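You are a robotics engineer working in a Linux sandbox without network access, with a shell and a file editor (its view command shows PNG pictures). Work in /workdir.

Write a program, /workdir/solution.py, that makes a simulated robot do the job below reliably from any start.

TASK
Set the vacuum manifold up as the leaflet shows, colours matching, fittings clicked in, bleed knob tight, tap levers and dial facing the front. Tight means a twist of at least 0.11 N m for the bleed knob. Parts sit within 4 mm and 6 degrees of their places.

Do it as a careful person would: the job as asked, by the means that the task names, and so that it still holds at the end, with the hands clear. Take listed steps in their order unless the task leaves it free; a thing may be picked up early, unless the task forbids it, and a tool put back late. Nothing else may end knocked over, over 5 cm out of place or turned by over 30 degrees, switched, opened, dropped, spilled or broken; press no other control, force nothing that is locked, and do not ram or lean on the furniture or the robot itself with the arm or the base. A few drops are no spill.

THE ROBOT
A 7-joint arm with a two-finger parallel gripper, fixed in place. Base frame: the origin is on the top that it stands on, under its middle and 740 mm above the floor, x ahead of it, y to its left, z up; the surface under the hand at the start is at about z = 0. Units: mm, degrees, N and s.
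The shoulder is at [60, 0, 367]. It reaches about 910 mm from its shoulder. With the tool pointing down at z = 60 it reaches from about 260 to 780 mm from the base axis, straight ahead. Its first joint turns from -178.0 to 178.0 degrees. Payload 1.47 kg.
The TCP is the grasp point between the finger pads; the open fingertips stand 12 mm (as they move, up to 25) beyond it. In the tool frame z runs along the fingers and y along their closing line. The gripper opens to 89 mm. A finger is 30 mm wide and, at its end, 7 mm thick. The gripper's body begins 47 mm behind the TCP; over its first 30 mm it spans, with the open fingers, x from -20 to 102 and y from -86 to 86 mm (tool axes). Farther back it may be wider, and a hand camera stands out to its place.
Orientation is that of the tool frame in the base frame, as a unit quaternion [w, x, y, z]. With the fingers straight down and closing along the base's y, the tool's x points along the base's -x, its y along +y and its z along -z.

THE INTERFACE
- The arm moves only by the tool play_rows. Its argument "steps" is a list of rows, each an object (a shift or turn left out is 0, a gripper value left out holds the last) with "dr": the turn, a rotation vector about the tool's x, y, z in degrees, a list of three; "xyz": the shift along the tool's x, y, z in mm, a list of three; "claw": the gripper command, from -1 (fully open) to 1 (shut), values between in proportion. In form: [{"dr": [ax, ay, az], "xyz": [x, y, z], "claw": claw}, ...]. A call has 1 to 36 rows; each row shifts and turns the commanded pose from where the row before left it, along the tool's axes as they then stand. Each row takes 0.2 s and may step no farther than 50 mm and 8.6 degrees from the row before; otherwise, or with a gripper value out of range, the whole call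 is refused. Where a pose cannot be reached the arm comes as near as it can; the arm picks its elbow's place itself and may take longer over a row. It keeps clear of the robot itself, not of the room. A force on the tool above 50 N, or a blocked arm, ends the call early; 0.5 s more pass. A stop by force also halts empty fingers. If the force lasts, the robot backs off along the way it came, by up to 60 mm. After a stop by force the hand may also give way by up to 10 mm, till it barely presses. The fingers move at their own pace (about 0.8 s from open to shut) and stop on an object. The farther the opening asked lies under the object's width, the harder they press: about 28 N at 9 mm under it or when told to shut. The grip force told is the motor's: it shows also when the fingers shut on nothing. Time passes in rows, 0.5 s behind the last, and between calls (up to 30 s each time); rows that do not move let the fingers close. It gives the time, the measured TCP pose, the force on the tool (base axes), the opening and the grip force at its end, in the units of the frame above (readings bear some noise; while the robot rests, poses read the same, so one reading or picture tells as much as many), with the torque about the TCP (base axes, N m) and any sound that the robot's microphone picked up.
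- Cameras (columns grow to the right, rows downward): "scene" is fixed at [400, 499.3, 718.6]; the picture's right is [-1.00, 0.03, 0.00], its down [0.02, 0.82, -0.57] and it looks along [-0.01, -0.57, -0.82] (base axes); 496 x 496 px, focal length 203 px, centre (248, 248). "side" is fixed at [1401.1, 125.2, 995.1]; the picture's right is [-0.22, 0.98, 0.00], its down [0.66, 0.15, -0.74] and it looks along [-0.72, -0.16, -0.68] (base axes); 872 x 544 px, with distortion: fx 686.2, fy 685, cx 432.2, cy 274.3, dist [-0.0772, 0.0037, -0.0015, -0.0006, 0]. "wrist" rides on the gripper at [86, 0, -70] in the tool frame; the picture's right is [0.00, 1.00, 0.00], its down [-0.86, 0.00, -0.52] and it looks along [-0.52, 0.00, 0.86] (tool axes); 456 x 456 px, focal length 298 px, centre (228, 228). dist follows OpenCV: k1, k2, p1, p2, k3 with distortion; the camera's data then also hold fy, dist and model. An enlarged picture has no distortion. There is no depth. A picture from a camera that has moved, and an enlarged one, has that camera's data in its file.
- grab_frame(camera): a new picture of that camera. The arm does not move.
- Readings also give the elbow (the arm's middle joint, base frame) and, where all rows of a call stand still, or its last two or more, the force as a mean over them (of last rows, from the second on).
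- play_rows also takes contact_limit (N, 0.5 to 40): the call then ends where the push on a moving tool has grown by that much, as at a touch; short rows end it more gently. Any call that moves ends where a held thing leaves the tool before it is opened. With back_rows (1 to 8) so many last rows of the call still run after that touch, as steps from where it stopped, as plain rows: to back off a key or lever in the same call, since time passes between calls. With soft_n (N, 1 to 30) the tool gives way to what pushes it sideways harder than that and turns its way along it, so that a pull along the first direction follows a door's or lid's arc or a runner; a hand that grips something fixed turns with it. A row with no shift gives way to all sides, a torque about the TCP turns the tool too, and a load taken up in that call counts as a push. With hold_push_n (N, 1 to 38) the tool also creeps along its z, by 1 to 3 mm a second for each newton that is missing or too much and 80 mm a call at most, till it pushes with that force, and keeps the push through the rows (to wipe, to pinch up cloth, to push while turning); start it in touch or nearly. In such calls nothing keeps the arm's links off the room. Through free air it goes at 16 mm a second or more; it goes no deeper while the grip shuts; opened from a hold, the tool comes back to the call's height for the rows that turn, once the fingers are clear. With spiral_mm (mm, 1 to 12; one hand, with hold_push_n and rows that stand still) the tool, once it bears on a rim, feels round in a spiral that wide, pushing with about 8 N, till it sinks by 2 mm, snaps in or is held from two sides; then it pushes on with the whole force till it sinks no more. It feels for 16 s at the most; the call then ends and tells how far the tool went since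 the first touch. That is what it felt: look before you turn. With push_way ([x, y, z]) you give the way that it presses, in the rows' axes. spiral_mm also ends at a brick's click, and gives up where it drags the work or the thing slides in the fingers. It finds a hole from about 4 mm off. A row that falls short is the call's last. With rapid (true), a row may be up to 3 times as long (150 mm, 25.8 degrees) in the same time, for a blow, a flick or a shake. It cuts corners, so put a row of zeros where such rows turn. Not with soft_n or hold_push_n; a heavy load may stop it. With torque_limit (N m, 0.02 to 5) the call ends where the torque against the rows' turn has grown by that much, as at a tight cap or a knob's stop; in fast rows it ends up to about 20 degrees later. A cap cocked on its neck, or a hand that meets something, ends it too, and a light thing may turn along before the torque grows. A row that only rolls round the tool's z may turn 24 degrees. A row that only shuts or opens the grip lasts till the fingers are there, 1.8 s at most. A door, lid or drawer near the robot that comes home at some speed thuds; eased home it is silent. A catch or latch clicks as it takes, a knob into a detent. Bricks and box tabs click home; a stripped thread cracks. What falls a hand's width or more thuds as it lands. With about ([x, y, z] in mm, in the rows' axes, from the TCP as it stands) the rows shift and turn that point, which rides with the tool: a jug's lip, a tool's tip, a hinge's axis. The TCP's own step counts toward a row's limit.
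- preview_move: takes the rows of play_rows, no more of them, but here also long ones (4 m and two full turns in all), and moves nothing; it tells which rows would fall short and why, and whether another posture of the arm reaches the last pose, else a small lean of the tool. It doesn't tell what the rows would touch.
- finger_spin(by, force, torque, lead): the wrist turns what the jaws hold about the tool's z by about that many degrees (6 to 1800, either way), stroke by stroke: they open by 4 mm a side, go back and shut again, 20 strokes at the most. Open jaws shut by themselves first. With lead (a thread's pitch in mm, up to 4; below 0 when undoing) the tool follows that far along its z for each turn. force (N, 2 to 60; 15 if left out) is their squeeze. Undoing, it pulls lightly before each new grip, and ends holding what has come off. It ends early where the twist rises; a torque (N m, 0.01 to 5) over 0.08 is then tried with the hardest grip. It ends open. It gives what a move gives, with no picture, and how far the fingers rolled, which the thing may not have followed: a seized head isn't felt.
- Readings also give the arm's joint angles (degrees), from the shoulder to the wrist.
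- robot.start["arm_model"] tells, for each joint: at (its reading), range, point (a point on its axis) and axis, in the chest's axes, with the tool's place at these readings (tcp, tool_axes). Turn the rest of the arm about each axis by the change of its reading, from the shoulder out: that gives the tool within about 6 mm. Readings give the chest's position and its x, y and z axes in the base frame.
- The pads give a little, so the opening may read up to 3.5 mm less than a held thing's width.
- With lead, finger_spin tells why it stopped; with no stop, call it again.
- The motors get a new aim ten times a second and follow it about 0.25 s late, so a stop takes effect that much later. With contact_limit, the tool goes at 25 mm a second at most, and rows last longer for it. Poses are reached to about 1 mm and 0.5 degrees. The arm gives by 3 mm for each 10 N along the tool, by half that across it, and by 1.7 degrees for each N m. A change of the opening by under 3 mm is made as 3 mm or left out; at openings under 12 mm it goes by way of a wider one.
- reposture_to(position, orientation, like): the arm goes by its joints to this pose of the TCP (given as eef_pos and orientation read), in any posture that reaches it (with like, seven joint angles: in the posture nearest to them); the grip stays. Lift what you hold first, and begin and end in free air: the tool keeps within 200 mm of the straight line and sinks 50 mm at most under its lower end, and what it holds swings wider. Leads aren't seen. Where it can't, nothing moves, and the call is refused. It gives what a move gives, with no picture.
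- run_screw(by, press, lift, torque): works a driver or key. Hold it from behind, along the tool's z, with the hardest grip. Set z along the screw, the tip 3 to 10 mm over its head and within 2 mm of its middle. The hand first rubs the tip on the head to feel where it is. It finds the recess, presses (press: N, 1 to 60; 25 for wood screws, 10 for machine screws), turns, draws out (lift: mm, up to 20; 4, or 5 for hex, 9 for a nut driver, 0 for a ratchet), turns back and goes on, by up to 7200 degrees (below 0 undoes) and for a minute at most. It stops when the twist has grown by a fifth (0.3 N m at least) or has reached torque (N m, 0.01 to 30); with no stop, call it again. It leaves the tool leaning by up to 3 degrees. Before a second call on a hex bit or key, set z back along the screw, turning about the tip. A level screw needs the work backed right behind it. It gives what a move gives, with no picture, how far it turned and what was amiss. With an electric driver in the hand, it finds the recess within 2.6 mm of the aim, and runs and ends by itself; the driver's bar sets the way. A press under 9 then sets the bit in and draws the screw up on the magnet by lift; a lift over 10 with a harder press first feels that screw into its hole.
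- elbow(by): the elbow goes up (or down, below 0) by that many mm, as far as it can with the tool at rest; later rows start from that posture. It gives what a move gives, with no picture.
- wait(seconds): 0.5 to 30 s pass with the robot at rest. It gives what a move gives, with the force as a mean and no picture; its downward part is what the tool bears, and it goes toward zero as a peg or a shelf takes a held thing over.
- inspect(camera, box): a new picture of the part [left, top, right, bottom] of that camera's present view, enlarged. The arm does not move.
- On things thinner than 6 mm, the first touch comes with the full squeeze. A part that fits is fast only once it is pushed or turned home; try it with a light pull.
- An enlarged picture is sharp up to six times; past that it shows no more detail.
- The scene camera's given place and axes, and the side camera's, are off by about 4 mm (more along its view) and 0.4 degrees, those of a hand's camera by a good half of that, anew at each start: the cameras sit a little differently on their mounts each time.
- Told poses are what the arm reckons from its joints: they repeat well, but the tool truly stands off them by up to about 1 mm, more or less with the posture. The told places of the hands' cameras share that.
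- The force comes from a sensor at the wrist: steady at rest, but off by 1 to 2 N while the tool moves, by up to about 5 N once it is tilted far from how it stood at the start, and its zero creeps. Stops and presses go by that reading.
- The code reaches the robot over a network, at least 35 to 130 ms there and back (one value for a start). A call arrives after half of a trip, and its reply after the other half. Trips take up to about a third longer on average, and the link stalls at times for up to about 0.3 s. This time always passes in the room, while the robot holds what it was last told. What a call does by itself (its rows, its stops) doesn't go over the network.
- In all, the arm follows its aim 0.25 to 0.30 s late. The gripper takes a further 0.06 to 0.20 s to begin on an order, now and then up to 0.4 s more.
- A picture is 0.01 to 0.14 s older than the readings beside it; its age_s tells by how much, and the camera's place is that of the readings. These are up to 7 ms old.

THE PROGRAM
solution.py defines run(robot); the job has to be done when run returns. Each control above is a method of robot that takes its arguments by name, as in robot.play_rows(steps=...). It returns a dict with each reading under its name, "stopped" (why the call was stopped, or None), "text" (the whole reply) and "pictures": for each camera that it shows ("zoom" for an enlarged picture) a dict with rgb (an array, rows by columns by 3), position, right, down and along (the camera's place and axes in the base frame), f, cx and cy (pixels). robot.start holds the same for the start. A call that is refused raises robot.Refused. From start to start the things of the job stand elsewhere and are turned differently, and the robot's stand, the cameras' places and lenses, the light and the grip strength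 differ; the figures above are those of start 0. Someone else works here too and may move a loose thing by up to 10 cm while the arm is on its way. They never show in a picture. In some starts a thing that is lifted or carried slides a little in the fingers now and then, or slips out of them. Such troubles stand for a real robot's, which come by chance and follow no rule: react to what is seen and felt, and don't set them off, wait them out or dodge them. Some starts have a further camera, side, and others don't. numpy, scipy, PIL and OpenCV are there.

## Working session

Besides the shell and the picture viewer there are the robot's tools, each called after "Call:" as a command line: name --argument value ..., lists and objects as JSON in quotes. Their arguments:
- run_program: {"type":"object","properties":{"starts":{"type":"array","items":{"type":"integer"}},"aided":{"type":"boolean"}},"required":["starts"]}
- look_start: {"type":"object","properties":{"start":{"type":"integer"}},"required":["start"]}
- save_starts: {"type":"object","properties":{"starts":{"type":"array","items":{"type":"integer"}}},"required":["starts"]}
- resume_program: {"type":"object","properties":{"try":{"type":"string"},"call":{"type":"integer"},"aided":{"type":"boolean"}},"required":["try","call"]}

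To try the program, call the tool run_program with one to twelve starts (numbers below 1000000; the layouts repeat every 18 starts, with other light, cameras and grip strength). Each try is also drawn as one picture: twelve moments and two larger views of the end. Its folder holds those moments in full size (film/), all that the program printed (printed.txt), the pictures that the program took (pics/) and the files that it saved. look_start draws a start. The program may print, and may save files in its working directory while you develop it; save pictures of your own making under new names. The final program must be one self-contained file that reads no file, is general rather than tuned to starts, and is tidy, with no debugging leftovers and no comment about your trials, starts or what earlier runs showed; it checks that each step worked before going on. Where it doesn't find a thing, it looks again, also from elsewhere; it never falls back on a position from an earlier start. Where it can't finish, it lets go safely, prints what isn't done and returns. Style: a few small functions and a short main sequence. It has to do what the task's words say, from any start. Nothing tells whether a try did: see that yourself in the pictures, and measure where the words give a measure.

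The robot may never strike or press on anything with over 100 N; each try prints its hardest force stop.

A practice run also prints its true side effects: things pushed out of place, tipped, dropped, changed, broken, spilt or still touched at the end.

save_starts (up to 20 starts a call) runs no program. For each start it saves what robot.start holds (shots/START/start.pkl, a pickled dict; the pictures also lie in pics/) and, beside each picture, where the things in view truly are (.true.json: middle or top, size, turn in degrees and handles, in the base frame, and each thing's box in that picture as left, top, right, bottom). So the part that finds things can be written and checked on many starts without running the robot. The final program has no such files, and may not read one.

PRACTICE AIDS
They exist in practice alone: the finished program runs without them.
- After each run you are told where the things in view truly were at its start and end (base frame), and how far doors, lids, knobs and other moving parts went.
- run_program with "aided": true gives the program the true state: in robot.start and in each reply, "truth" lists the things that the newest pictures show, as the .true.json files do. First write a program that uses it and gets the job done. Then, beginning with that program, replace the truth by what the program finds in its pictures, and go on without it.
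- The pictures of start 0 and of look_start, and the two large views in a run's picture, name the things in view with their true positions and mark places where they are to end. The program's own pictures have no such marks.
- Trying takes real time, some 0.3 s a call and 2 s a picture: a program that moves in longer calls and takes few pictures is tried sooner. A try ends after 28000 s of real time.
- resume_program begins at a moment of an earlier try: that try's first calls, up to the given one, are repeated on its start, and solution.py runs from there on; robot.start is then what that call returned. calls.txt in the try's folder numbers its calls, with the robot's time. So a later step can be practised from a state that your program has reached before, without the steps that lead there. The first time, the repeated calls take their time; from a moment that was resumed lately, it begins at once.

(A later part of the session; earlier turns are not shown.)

```bash
cd /workdir; ls; wc -l src/*
```

```text
dev
pics
runs
shots
solution.py
src
start0
   83 src/a_geometry.py
  166 src/b_models.py
  346 src/c_vision.py
   98 src/d_arm.py
  114 src/e_room.py
  181 src/f_station.py
  129 src/g_plan.py
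  326 src/h_steps.py
 1443 total
```

```bash
cd /workdir; cat src/a_geometry.py src/b_models.py src/c_vision.py
```

```text
"""Sets the vacuum manifold up as its leaflet shows.

Everything is found with the wrist camera, by fitting simple models of the parts to the edges in its pictures.
Lengths are in mm, angles in degrees, poses are 4 x 4 matrices in the base frame.
"""
import itertools
import re
from contextlib import suppress
from dataclasses import dataclass
from functools import cache

import cv2
import numpy as np
from scipy.ndimage import gaussian_filter1d
from scipy.spatial import cKDTree
from scipy.spatial.transform import Rotation

X, Y, Z = np.eye(3)


class Setback(Exception):
    """A step did not work; looking again and retrying may cure it."""


# ---------------------------------------------------------------- geometry

def unit(v):
    return np.asarray(v, float) / (np.linalg.norm(v, axis=-1, keepdims=True) + 1e-12)


def frame(axes=np.eye(3), origin=(0, 0, 0)):
    pose = np.eye(4)
    pose[:3, :3], pose[:3, 3] = axes, origin
    return pose


def shift(*xyz):
    return frame(origin=np.ravel(xyz))


def turn(axis, angle):
    return frame(Rotation.from_rotvec(unit(axis) * angle, degrees=True).as_matrix())


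def twist(xyz_and_turn):
    return frame(Rotation.from_rotvec(xyz_and_turn[3:], degrees=True).as_matrix(), xyz_and_turn[:3])


def untwist(pose):
    return np.r_[pose[:3, 3], Rotation.from_matrix(pose[:3, :3]).as_rotvec(degrees=True)]


def inv(pose):
    return frame(pose[:3, :3].T, -pose[:3, :3].T @ pose[:3, 3])


def apply(pose, points):
    return np.asarray(points, float) @ pose[:3, :3].T + pose[:3, 3]


def about(point, motion):
    return shift(point) @ motion @ shift(-np.asarray(point, float))


def raised(pose, by):
    return shift(0, 0, by) @ pose


def heading(v):
    return np.degrees(np.arctan2(v[1], v[0]))


def wrap(angle):
    return (angle + 180) % 360 - 180


def angle_between(a, b):
    return np.degrees(np.arccos(np.clip(unit(a) @ unit(b), -1, 1)))


def swing(a, b):
    """The least turn that takes direction a to direction b."""
    return turn(np.cross(a, b), angle_between(a, b))

# ---------------------------------------------------------------- the things

@dataclass
class Solid:
    """A convex piece of a thing between two like rings of points. Higher layers are drawn over lower ones.

    The paint "own" is the part's colour, "shiny" shows nothing but edges, "any" and "clear" just hide what is
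    behind them, and "glass" is only in the way.
    """
    paint: str
    rings: np.ndarray
    layer: int = 0

    def moved(self, pose):
        return Solid(self.paint, apply(pose, self.rings), self.layer)

    def surface(self, spacing):
        low, high = self.rings
        for ring in (0, 1):
            closed = np.r_[self.rings[ring], self.rings[ring, :1]]
            steps = np.ceil(np.linalg.norm(np.diff(closed, axis=0), axis=1) / spacing).astype(int) if not ring else steps
            at = np.concatenate([i + np.arange(n) / n for i, n in enumerate(steps)])
            dense = np.stack([np.interp(at, np.arange(len(closed)), column) for column in closed.T], 1)
            low, high = (low, dense) if ring else (dense, high)
        sheets = [(low, high), (low, low.mean(0)), (high, high.mean(0))]
        return np.concatenate([np.linspace(a, b, int(np.linalg.norm(a - b, axis=1).min() / spacing) + 2).reshape(-1, 3)
                               for a, b in sheets])


def drum(paint, z0, z1, diameter, top_diameter=None, at=(0, 0), layer=0):
    angles = np.linspace(0, 2 * np.pi, 40, endpoint=False)
    return Solid(paint, np.array([np.c_[at[0] + d / 2 * np.cos(angles), at[1] + d / 2 * np.sin(angles), np.full(40, z)]
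                                  for z, d in ((z0, diameter), (z1, top_diameter or diameter))]), layer)


def block(paint, xs, ys, zs, layer=0):
    corners = [(xs[0], ys[0]), (xs[1], ys[0]), (xs[1], ys[1]), (xs[0], ys[1])]
    return Solid(paint, np.array([[(x, y, z) for x, y in corners] for z in zs], float), layer)


def facing_front(z):
    return shift(0, 0, z) @ turn(X, 90)


# Each thing has its origin under its foot, z up and its front toward -y.
COLOURS = ("red", "yellow", "green", "blue")
PORT_X = dict(zip(COLOURS, (-80, -36, 36, 80)))
BAR_X = {"nipple": -66, "gauge": 0, "knob": 66}
BAR_Y, BAR_TOP, TANK_FLOOR, TANK_RIM, RACK_TOP = -65, 34, 17, 98, 18
SHAPES = {
    "manifold": [block("blue", (-130, 130), (-86, 38), (0, 8)),
                 block("any", (-85, 85), (BAR_Y - 14, BAR_Y + 14), (8, BAR_TOP), 1),
                 block("white", (-85, 85), (BAR_Y - 14, BAR_Y + 14), (BAR_TOP, BAR_TOP), 2),
                 *[drum("hole", BAR_TOP, BAR_TOP, 8.4, at=(x, BAR_Y), layer=3) for x in BAR_X.values()],
                 *[block("any", (-120, 120), ys, (8, TANK_RIM), 4) for ys in ((-29, -24), (24, 29))],
                 *[block("any", xs, (-29, 29), (8, TANK_RIM), 4) for xs in ((-120, -115), (115, 120))]],
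    "leaflet": [block("white", (-220, 220), (0, 310), (0, 0)).moved(turn(X, 60))],
    "stand": [block("any", (-130, 139), (-130, 215), (68, 100)), block("any", (-100, 100), (-100, 185), (0, 68)),
              drum("any", 100, 300, 130, at=(60, 0)), drum("any", 100, 1000, 70, at=(-100, 170))],
    "keep-out": [block("any", (-145, 154), (-145, 230), (85, 115)), drum("any", 115, 300, 170, at=(60, 0))],
    "carrier": [block("any", (-111.5, 111.5), (-20.5, 20.5), (0, 8)),
                block("any", (-109, 109), (-18.5, 18.5), (8, 32)),
                block("white", (-109, 109), (-18.5, 18.5), (32, 32), 1),
                *[drum("hole", 32, 32, 19.2, at=(x, 0), layer=2) for x in PORT_X.values()],
                drum("any", 32, 76, 16, layer=3)],
    "lid": [block("any", (-120, 120), (-29, 29), (21.5, 33)),
            block("white", (-120, 120), (-29, 29), (33, 33), 1),
            *[drum(colour, 33, 33, 31.6, at=(x, 0), layer=2) for colour, x in PORT_X.items()],
            *[drum("any", 33, 43, 14, 12, at=(x, 0), layer=3) for x in PORT_X.values()]],
    "vial": [drum("glass", 0, 60, 18.2), drum("own", 21.6, 54.3, 18.3), drum("clear", 54.3, 60, 18.3)],
    "knob": [drum("yellow", 0, 7, 7.6), drum("yellow", 7, 14, 14), drum("dark", 14, 28, 28),
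             drum("black", 28, 28, 3.8)],
    "nipple": [drum("yellow", 0.3, 12, 8.8), drum("yellow", 12.3, 27.7, 16), drum("yellow", 28, 46, 8.8)],
    "gauge": [drum("yellow", 0.3, 11, 8), block("yellow", (-7.5, 7.5), (-7.5, 7.5), (11, 20)),
              *[drum(paint, z0, z1, d).moved(facing_front(40))
                for paint, z0, z1, d in (("metal", -11, -11, 38), ("shiny", -10, 10, 40), ("white", 11, 11, 35.5))]],
    "tap": [drum("white", 0, 8, 4.5), drum("own", 8, 35, 12.6), drum("black", 6.3, 11, 5.6).moved(facing_front(16)),
            block("black", (-8, 8), (-15.7, -11), (13.8, 18.3))],
    "cartridge": [drum("white", 0, 8, 4.5), drum("white", 8, 12, 11, 17.3), drum("white", 12, 26.2, 17.3),
                  drum("own", 26.2, 64.3, 17.4), drum("white", 64.3, 70, 17.3), drum("white", 70, 72, 22)],
}
ROUND = ("vial", "knob", "nipple", "cartridge")


def cloud_of(solids, spacing=2.5):
    points = np.concatenate([solid.surface(spacing) for solid in solids if solid.paint != "hole"])
    return points[np.unique(np.round(points / (0.7 * spacing)), axis=0, return_index=True)[1]]


CLOUDS = {kind: cloud_of(solids, 5 if kind in ("leaflet", "stand", "keep-out") else 2.5) for kind, solids in SHAPES.items()}


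def lying(height, spin=0, lean=90):
    """A pose on the bench with the foot toward +x and the foot's middle at this height."""
    return shift(0, 0, height) @ turn(Y, -lean) @ turn(Z, spin)


def standing(*heights):
    return [shift(0, 0, z) for z in heights]


# How a thing is found: the paint of a telltale patch, the patch's middle, its area, and how the thing may rest.
SIGNS = {
    "manifold": ("white", (0, BAR_Y, BAR_TOP), (2500, 8000), standing(0)),
    "lid": ("red", (PORT_X["red"], 0, 33), (350, 900), standing(0)),
    "carrier": ("white", (0, 0, 30), (3500, 14000), standing(0)),
    "vial": ("own", (0, 0, 32), (50, 1100), standing(0) + [lying(9.3)]),
    "knob": ("spot", (0, 0, 21), (200, 1900), standing(0, RACK_TOP - 7) + [lying(3.1, lean=54)]),
    "nipple": ("yellow", (0, 0, 22), (170, 750), [lying(8)]),
    "gauge": ("yellow", (0, 0, 12), (70, 450), [lying(11, -90)]),
    "tap": ("own", (0, 0, 23), (60, 520), standing(RACK_TOP - 8) + [lying(6.3, spin) for spin in (-8, 90, 188)]),
    "cartridge": ("own", (0, 0, 45), (350, 1000), [lying(8.8), lying(20.2, lean=100)]),
}


@dataclass(eq=False)
class Thing:
    kind: str
    colour: str = ""
    pose: np.ndarray = None
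    done: bool = False
    detours: int = 0

    def __str__(self):
        return f"{self.colour} {self.kind}".strip()

    def paint(self, name):
        return self.colour if name == "own" else name

    def at(self, pose):
        return Thing(self.kind, self.colour, pose)

    def cloud(self):
        return apply(self.pose, CLOUDS[self.kind])

    def middle(self):
        return apply(self.pose, (CLOUDS[self.kind].min(0) + CLOUDS[self.kind].max(0)) / 2)


# ---------------------------------------------------------------- the hand's shape

CAMERA = frame(np.array([[0, 1, 0], [-.8553, 0, -.5181], [-.5181, 0, .8553]]).T, (86, 0, -70))
FULLY_OPEN = 88


def fingertip(opening):
    """How far the fingertips stand beyond the TCP."""
    return np.interp(opening, (0, 22, 45, 67, 89), (24, 24.3, 23, 19, 12))


@cache
def hand_boxes(opening):
    """The hand's +y half as boxes (x, y, z ranges) in the tool frame, the pad first."""
    y, tip = opening / 2, fingertip(opening)
    elbow = np.interp(opening, (0, 45, 89), (52, 72, 87))
    return np.array([[(-15, 15), (y, y + 7), (tip - 38, tip)],
                     [(-7, 7), (y + 7, y + 14), (tip - 40, tip - 8)],
                     [(-12, 12), (y + 2, y + 19), (tip - 52, tip - 39)],
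                     [(-12, 12), (y + 2, y + 33), (tip - 70, tip - 49)],
                     [(-6, 6), (y + 20, elbow), (tip - 100, tip - 56)],
                     [(-27, 31), (-52, 52), (-85, -47)],
                     [(-39, 39), (-52, 52), (-170, -85)],
                     [(-56, 80), (-17, 17), (-132, -80)],
                     [(76, 110), (-15, 15), (-100, -64)],
                     [(-55, 55), (-58, 58), (-300, -150)]], float)

# ---------------------------------------------------------------- pictures

def ramp(value, low, high):
    return np.clip((value - low) / (high - low), 0, 1)


def chroma(rgb):
    return np.log((rgb[..., [0, 2]] + 6) / (rgb[..., [1]] + 6))


def bench_tint(rgb):
    """The chroma of the pale green bench, against which all other colours are judged."""
    pixels = rgb.reshape(-1, 3).astype(np.float32)
    tints = chroma(pixels[pixels[:, 1] > 90])
    greenness = -tints.sum(1)
    likely = tints[(greenness > 0.14) & (greenness < 0.45) & (np.abs(tints).max(1) < 0.35)]
    return np.median(likely, axis=0) if len(likely) > 0.05 * len(pixels) else None


def levelled(rgb, tint):
    """The picture with its brightness scaled so that the bench is at 170."""
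    rgb = rgb.astype(np.float32)
    bench = rgb[..., 1][(np.abs(chroma(rgb) - tint).max(-1) < 0.05) & (rgb[..., 1] > 60)]
    return rgb * (np.clip(170 / np.median(bench), 0.7, 1.6) if bench.size > 0.01 * rgb.size else 1)


def surround(light, scale):
    """The brightness with every dark spot filled in that is under 50 mm long, given the pixels per mm."""
    small = cv2.resize(light, None, fx=0.5 / scale, fy=0.5 / scale, interpolation=cv2.INTER_AREA)
    filled = []
    for angle in range(0, 180, 10):
        end = np.round(12 * turn(Z, angle)[:2, 0]).astype(int)
        line = cv2.line(np.zeros((25, 25), np.uint8), (12 - end).tolist(), (12 + end).tolist(), 1)
        filled.append(cv2.erode(cv2.dilate(small, line | line[::-1, ::-1]), line | line[::-1, ::-1]))
    return cv2.resize(cv2.erode(np.min(filled, axis=0), np.ones((3, 3))), light.shape[::-1])


def paint_maps(rgb, tint, scale):
    """For each paint, how well each pixel matches it, from 0 to 1."""
    smooth = cv2.GaussianBlur(rgb, (0, 0), 0.7)
    a, b = np.moveaxis(chroma(smooth) - np.float32(tint), -1, 0)
    light = smooth.max(-1) / 170
    lit = ramp(light, 0.15, 0.25)
    maps = {"red": ramp(a, 0.35, 0.6) * ramp(b, -0.55, -0.35) * lit,
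            "yellow": ramp(-b, 0.12, 0.35) * ramp(a, 0.02, 0.14) * ramp(a + 0.6 * b, 0.45, 0.25) * lit,
            "green": ramp(-a, 0.12, 0.28) * ramp(b, 0.1, 0) * lit,
            "blue": ramp(b, 0.17, 0.3) * lit}
    plain = 1 - np.maximum.reduce(list(maps.values()))
    grey = plain * ramp(a, 0.05, 0.11)
    maps.update(metal=grey * ramp(light, 0.3, 0.45), white=grey * ramp(light, 0.6, 0.9),
                black=plain * ramp(light, 0.66, 0.48), hole=ramp(light, 1.25, 0.5),
                spot=plain * ramp(light / (surround(light, scale) + 0.01), 0.95, 0.8) * ramp(a, 0.02, 0.07),
                dark=np.maximum(grey, plain * ramp(light, 0.4, 0.3)) * np.clip(-5 * np.log(light + 0.1), 0, 5),
                clear=plain, bench=plain * ramp(a, 0.11, 0.05) * ramp(light, 0.2, 0.3))
    return maps


def lookup(image, pixels):
    pixels = np.float32(pixels)
    return cv2.remap(image, pixels[..., 0], pixels[..., 1], cv2.INTER_LINEAR, borderMode=cv2.BORDER_REPLICATE)


def disc(width):
    return cv2.getStructuringElement(cv2.MORPH_ELLIPSE, (int(width) | 1,) * 2)


def fill(image, outline, value):
    cv2.fillConvexPoly(image, np.int32(np.round(np.clip(outline, -5000, 5000) * 16)), value, shift=4)


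class View:
    """A picture of the wrist camera, with the place it was taken from."""

    def __init__(self, rgb, f, centre, tool, lens, opening, tint):
        self.rgb, self.f, self.centre = rgb, f, np.asarray(centre) - 0.5
        self.tool, self.opening, self.size = tool, opening, rgb.shape[:2]
        self.set_lens(lens)
        self.paints = paint_maps(rgb, tint, max(0.5, f / self.eye[2]))
        self.fingers = np.zeros(self.size, np.uint8)
        for xs, ys, zs in hand_boxes(opening)[:4]:
            for side in (1, -1):
                corners = block("any", xs + (-1, 1), side * (ys + (0, 1)), zs + (0, 1)).rings.reshape(-1, 3)
                fill(self.fingers, cv2.convexHull(np.float32(self.project(apply(tool, corners)))), 1)

    def set_lens(self, lens):
        self.pose = self.tool @ lens
        self.eye = self.pose[:3, 3]

    def project(self, points):
        local = (points - self.eye) @ self.pose[:3, :3]
        return self.centre + self.f * local[..., :2] / np.maximum(local[..., 2:], 5)

    def rays(self, pixels):
        flat = (np.asarray(pixels, float) - self.centre) / self.f
        return flat @ self.pose[:3, :2].T + self.pose[:3, 2]

    def at_height(self, pixels, z):
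        rays = self.rays(pixels)
        return self.eye + rays * (z - self.eye[2]) / np.minimum(rays[..., 2:], -0.05)

    def scale(self, point):
        """Pixels per mm at a point."""
        return self.f / max((point - self.eye) @ self.pose[:3, 2], 5)

    def shows(self, points, margin=2):
        pixels = self.project(points)
        inside = ((pixels > margin) & (pixels < np.array(self.size[::-1]) - margin - 1)).all(-1)
        u, v = np.where(inside[:, None], pixels, 0).round().astype(int).T
        between_fingers = np.abs((points - self.tool[:3, 3]) @ self.tool[:3, 1]) < self.opening / 2 + 2
        return inside & ((self.fingers[v, u] == 0) | between_fingers)


def draw(thing, view):
    """The thing's solids as seen: (paint, outline in the picture, the same in space), the farthest first."""
    drawn = []
    for solid in SHAPES[thing.kind]:
        if solid.paint != "glass":
            points = apply(thing.pose, solid.rings.reshape(-1, 3))
            pixels = view.project(points)
            hull = cv2.convexHull(np.float32(pixels), returnPoints=False)[:, 0]
            order = (solid.layer, -np.linalg.norm(points.mean(0) - view.eye))
            drawn.append((order, thing.paint(solid.paint), pixels[hull], points[hull]))
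    return [item[1:] for item in sorted(drawn, key=lambda item: item[0])]


def silhouettes(things, view):
    mask = np.zeros(view.size, np.uint8)
    for thing in things:
        for _, outline, _ in draw(thing, view):
            fill(mask, outline, 1)
    return mask


def likeness(thing, view):
    """How well the picture bears out the thing at its pose, from 0 to 1, and what share of the thing it shows."""
    drawn = draw(thing, view)
    shown = view.shows(np.concatenate([points for _, _, points in drawn])).mean()
    if shown < 0.3:
        return 0, 0
    rim = max(2, int(2.5 * view.scale(thing.pose[:3, 3])))
    pixels = np.concatenate([outline for _, outline, _ in drawn])
    low = np.maximum(pixels.min(0).astype(int) - rim - 1, 0)
    high = np.minimum(pixels.max(0).astype(int) + rim + 2, view.size[::-1])
    crop = np.s_[low[1]:high[1], low[0]:high[0]]
    paints = ["", *dict.fromkeys(paint for paint, _, _ in drawn)]
    labels = np.zeros((high - low)[::-1], np.uint8)
    for paint, outline, _ in drawn:
        fill(labels, outline - low, paints.index(paint))
    clear = (view.fingers[crop] == 0) | (np.linalg.norm(thing.middle() - view.tool[:3, 3]) < 45)
    scores, weights = [], []
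    for index, paint in enumerate(paints):
        area = (labels == index) & clear
        if paint in ("", "any", "clear", "shiny", "hole") or area.sum() < 12:
            continue
        score = np.minimum(view.paints[paint][crop][area], 1).mean()
        if paint == thing.paint(SIGNS.get(thing.kind, [""])[0]):
            around = (cv2.dilate(np.uint8(area), np.ones((2 * rim + 1,) * 2)) > 0) & ~area & clear
            around &= ~np.isin(paints, ("any", "clear"))[labels]
            score -= 0.7 * view.paints[paint][crop][around].sum() / max(around.sum(), 1)
        scores.append(max(score, 0.05))
        weights.append(area.sum() ** 0.25)
    return (np.exp(np.average(np.log(scores), weights=weights)), shown) if scores else (0, 0)


def ranked(scored):
    return sorted(scored, key=lambda item: -item[0])


def likeness_in(thing, views):
    """The likeness in paints and edges over several pictures, where those that agree count the most."""
    scores, shares = np.transpose([likeness(thing, view) for view in views])
    for index in np.flatnonzero(scores):
        scores[index] = np.sqrt(scores[index] * edge_support(thing, views[index]))
    return np.sqrt(scores ** 2 @ shares / max(shares.sum(), 0.8))


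def outline_samples(thing, view):
    """Points on the thing's visible paint borders: in space, in the picture, outward normals, paints within."""
    drawn = draw(thing, view)
    labels = np.zeros(view.size, np.float32)
    for index, (_, outline, _) in enumerate(drawn):
        fill(labels, outline, index + 1)
    paints = np.array([""] + [paint for paint, _, _ in drawn])
    for index, (paint, outline, points) in enumerate(drawn):
        sides = np.roll(outline, -1, 0) - outline
        lengths = np.linalg.norm(sides, axis=1)
        ends = np.r_[0, np.cumsum(lengths)]
        if paint == "any" or ends[-1] < 10:
            continue
        at = np.arange(1, ends[-1], max(2.5, ends[-1] / 110))
        side = np.searchsorted(ends, at) - 1
        share = ((at - ends[side]) / lengths[side])[:, None]
        spots = points[side] * (1 - share) + np.roll(points, -1, 0)[side] * share
        pixels = view.project(spots)
        normals = unit(sides[side][:, ::-1] * (1, -1))
        normals *= np.sign(((pixels - outline.mean(0)) * normals).sum(1))[:, None]
        within, beyond = (labels[tuple(np.clip(pixels + k * normals, 0, np.array(view.size[::-1]) - 1)
                                       .round().astype(int).T[::-1])].astype(int) for k in (-2, 2))
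        keep = (within == index + 1) & (paints[beyond] != paint) & (beyond <= index) & view.shows(spots, 4)
        keep &= (paint != "clear") | (beyond > 0)
        if keep.any():
            yield spots[keep], pixels[keep], normals[keep], paint


def find_edges(thing, view, reach):
    """Points of the thing, and for each the plane through the camera in which its edge is seen, with a weight."""
    if not view.shows(thing.cloud()[::20]).any():
        return np.zeros((0, 7))
    scale = view.scale(thing.middle())
    steps = np.arange(-int(reach * scale) - 7, int(reach * scale) + 7.1, 0.5)
    found = [np.zeros((0, 7))]
    for spots, pixels, normals, paint in outline_samples(thing, view):
        line = pixels[:, None] + steps[:, None] * normals[:, None]
        drop = (np.full(line.shape[:2], 0.3) if paint == "shiny" else
                -gaussian_filter1d(lookup(view.paints[paint], line), 4, axis=1, order=1) * 10)
        slope = np.linalg.norm(gaussian_filter1d(lookup(view.rgb, line), 1.6, axis=1, order=1), axis=2)
        nearness = np.exp(-0.5 * (steps / (reach * scale + 1.5)) ** 2)
        peaks = (slope >= np.roll(slope, 1, 1)) & (slope >= np.roll(slope, -1, 1))
        merit = peaks * np.maximum(drop, 0) * np.sqrt(slope) * nearness
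        rows, best = np.arange(len(line)), merit[:, 1:-1].argmax(1) + 1
        before, top, after = (slope[rows, best + k] for k in (-1, 0, 1))
        offset = steps[best] + 0.25 * np.clip((after - before) / (2 * top - before - after + 1e-6), -1, 1)
        edge = pixels + offset[:, None] * normals
        planes = unit(np.cross(view.rays(edge), view.rays(edge + normals[:, ::-1] * (1, -1))))
        weight = ramp(drop[rows, best], 0.1, 0.5) * ramp(top, 1, 4) * (np.abs(offset) < reach * scale + 2.5)
        found.append(np.c_[spots, planes, weight])
    return np.concatenate(found)


def edge_support(thing, view):
    """The share of the thing's outlines that has an edge of the picture on it."""
    edges = find_edges(thing, view, 0.8)
    gaps = ((edges[:, :3] - view.eye) * edges[:, 3:6]).sum(1) / (0.7 + 0.7 / view.scale(thing.middle()))
    return np.minimum(2 * edges[:, 6], 1) @ np.exp(-0.5 * gaps ** 2) / (len(edges) + 1)


ON_BENCH = (10, 10, 0.05, 0.02, 0.02, 15)


def fit(thing, views, leeway=ON_BENCH, axes=np.eye(3), reaches=(5, 3, 1.5, 0.8), lens=None):
    """The thing, moved till its edges match the pictures; leeway is how far it may be off along and about axes.

    With a lens (the camera's pose on the hand), that is fitted too and changed in place.
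    """
    pivot, start = frame(axes, thing.middle()), thing.pose
    first_lens = None if lens is None else lens.copy()
    leeway = np.r_[leeway, (2, 2, 3, 0.3, 0.3, 0.3)]
    change = np.zeros(12)
    for reach in reaches:
        rows = []
        for view in views:
            edges = find_edges(thing, view, reach)
            spots, planes, weight = edges[:, :3], edges[:, 3:6], edges[:, 6]
            noise = 0.05 + 0.4 / view.scale(thing.middle())
            slopes = [np.c_[planes @ at[:3, :3], np.radians(np.cross(spots - at[:3, 3], planes) @ at[:3, :3])]
                      for at in (pivot, view.pose)]
            rows.append(np.c_[slopes[0], -slopes[1] * (lens is not None), ((spots - view.eye) * planes).sum(1),
                              np.full(len(edges), noise), weight * min(1, 60 / (weight.sum() + 1))])
        rows = np.concatenate(rows)
        slopes, (gaps, noise, weight) = rows[:, :12], rows[:, 12:].T
        step = np.zeros(12)
        for spread in (reach, reach / 2, reach / 4, reach / 8):
            trust = weight / noise ** 2 / (1 + ((gaps + slopes @ step) / (noise + spread / 2)) ** 2) ** 2
            step = -np.linalg.solve((slopes.T * trust) @ slopes + np.diag(leeway ** -2.0),
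                                    (slopes.T * trust) @ gaps + change / leeway ** 2)
        change += step
        thing = thing.at(pivot @ twist(change[:6]) @ inv(pivot) @ start)
        if lens is not None:
            lens[:] = first_lens @ twist(change[6:])
            for view in views:
                view.set_lens(lens)
    return thing


def patches(thing, view, known):
    """Middle and long direction, in the picture, of each patch that could be the thing's telltale one."""
    paint, _, (least, most), _ = SIGNS[thing.kind]
    mask = np.uint8((view.paints[thing.paint(paint)] > 0.5) & (known == 0) & (view.fingers == 0))
    scale = view.f / view.eye[2]
    if paint == "spot":
        mask = np.uint8(cv2.blur(np.float32(mask), (int(22 * scale) + 1,) * 2) > 0.3)
    elif paint == "white":
        mask = cv2.morphologyEx(cv2.medianBlur(mask, 5), cv2.MORPH_OPEN, disc(4 * scale))
    elif thing.kind == "tap":
        mask = cv2.morphologyEx(mask, cv2.MORPH_CLOSE, disc(10 * scale))
    for contour in cv2.findContours(mask, cv2.RETR_EXTERNAL, cv2.CHAIN_APPROX_NONE)[0]:
        if len(contour) > 11:
            flat = np.float32(view.at_height(contour[:, 0], 20)[:, :2])
            moments = cv2.moments(cv2.convexHull(flat))
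            if least < moments["m00"] < most:
                middle = np.array([moments["m10"] / moments["m00"], moments["m01"] / moments["m00"], 20])
                yield view.project(middle), heading((moments["mu20"] - moments["mu02"], 2 * moments["mu11"])) / 2


def guesses(thing, view, known):
    """Poses in which the thing would account for a patch in the picture."""
    _, sign, _, rests = SIGNS[thing.kind]
    for pixel, direction in patches(thing, view, known):
        for rest in rests:
            upright = rest[2, 2] > 0.99
            if thing.kind in ("vial", "knob") and upright:
                count = 1
            elif thing.kind in ("lid", "gauge", "knob") or (thing.kind == "tap" and upright):
                count = 60 if thing.kind == "lid" else 18
            else:
                count = 2
            spot = view.at_height(pixel, apply(rest, sign)[2])
            turned = [turn(Z, direction + k * 360 / count) @ rest for k in range(count)]
            yield [shift(spot - apply(pose, sign)) @ pose for pose in turned]


def resting_fit(thing, views, reaches=(5, 3, 1.5, 0.8)):
    """Fits a thing that rests somewhere; one that lies on its side may also have rolled, or be propped up."""
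    if thing.pose[2, 2] > 0.99:
        return fit(thing, views, reaches=reaches)
    axes = turn(Z, heading(thing.pose[:3, 2]))[:3, :3]
    roll = 15 if thing.kind == "tap" else 0.02
    if len(views) > 1:
        propped = fit(thing, views, (10, 10, 3, roll, 6, 15), axes, reaches)
        if abs(propped.pose[2, 2] - thing.pose[2, 2]) > 0.07:
            thing = thing.at(raised(propped.pose, -propped.cloud()[:, 2].min() - 0.5))
    return fit(thing, views, (10, 10, 0.05, roll, 0.05, 15), axes, reaches)


def alike(thing, other):
    change = untwist(inv(thing.pose) @ other.pose)
    return np.abs(change / (4, 4, 4, 15, 15, 360 if thing.kind in ROUND else 15)).max() < 1


def sightings(thing, views, others, allowed=lambda thing: True):
    """The likeliest poses of the thing in the pictures, apart from the other things, as (likeness, thing)."""
    found = []
    for view in views:
        for poses in guesses(thing, view, silhouettes(others, view)):
            options = [thing.at(pose) for pose in poses]
            if allowed(options[0]):
                for _, option in ranked((likeness(option, view)[0], option) for option in options)[:2]:
                    option = resting_fit(option, [view], (5, 2.5))
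                    found.append((likeness_in(option, [view]), option))
    distinct = []
    for score, option in ranked(found):
        if score > 0.3 and not any(alike(option, other) for other in distinct):
            distinct.append(option)
    fitted = [resting_fit(option, views) for option in distinct[:10]]
    return ranked((likeness_in(option, views), option) for option in fitted)
```

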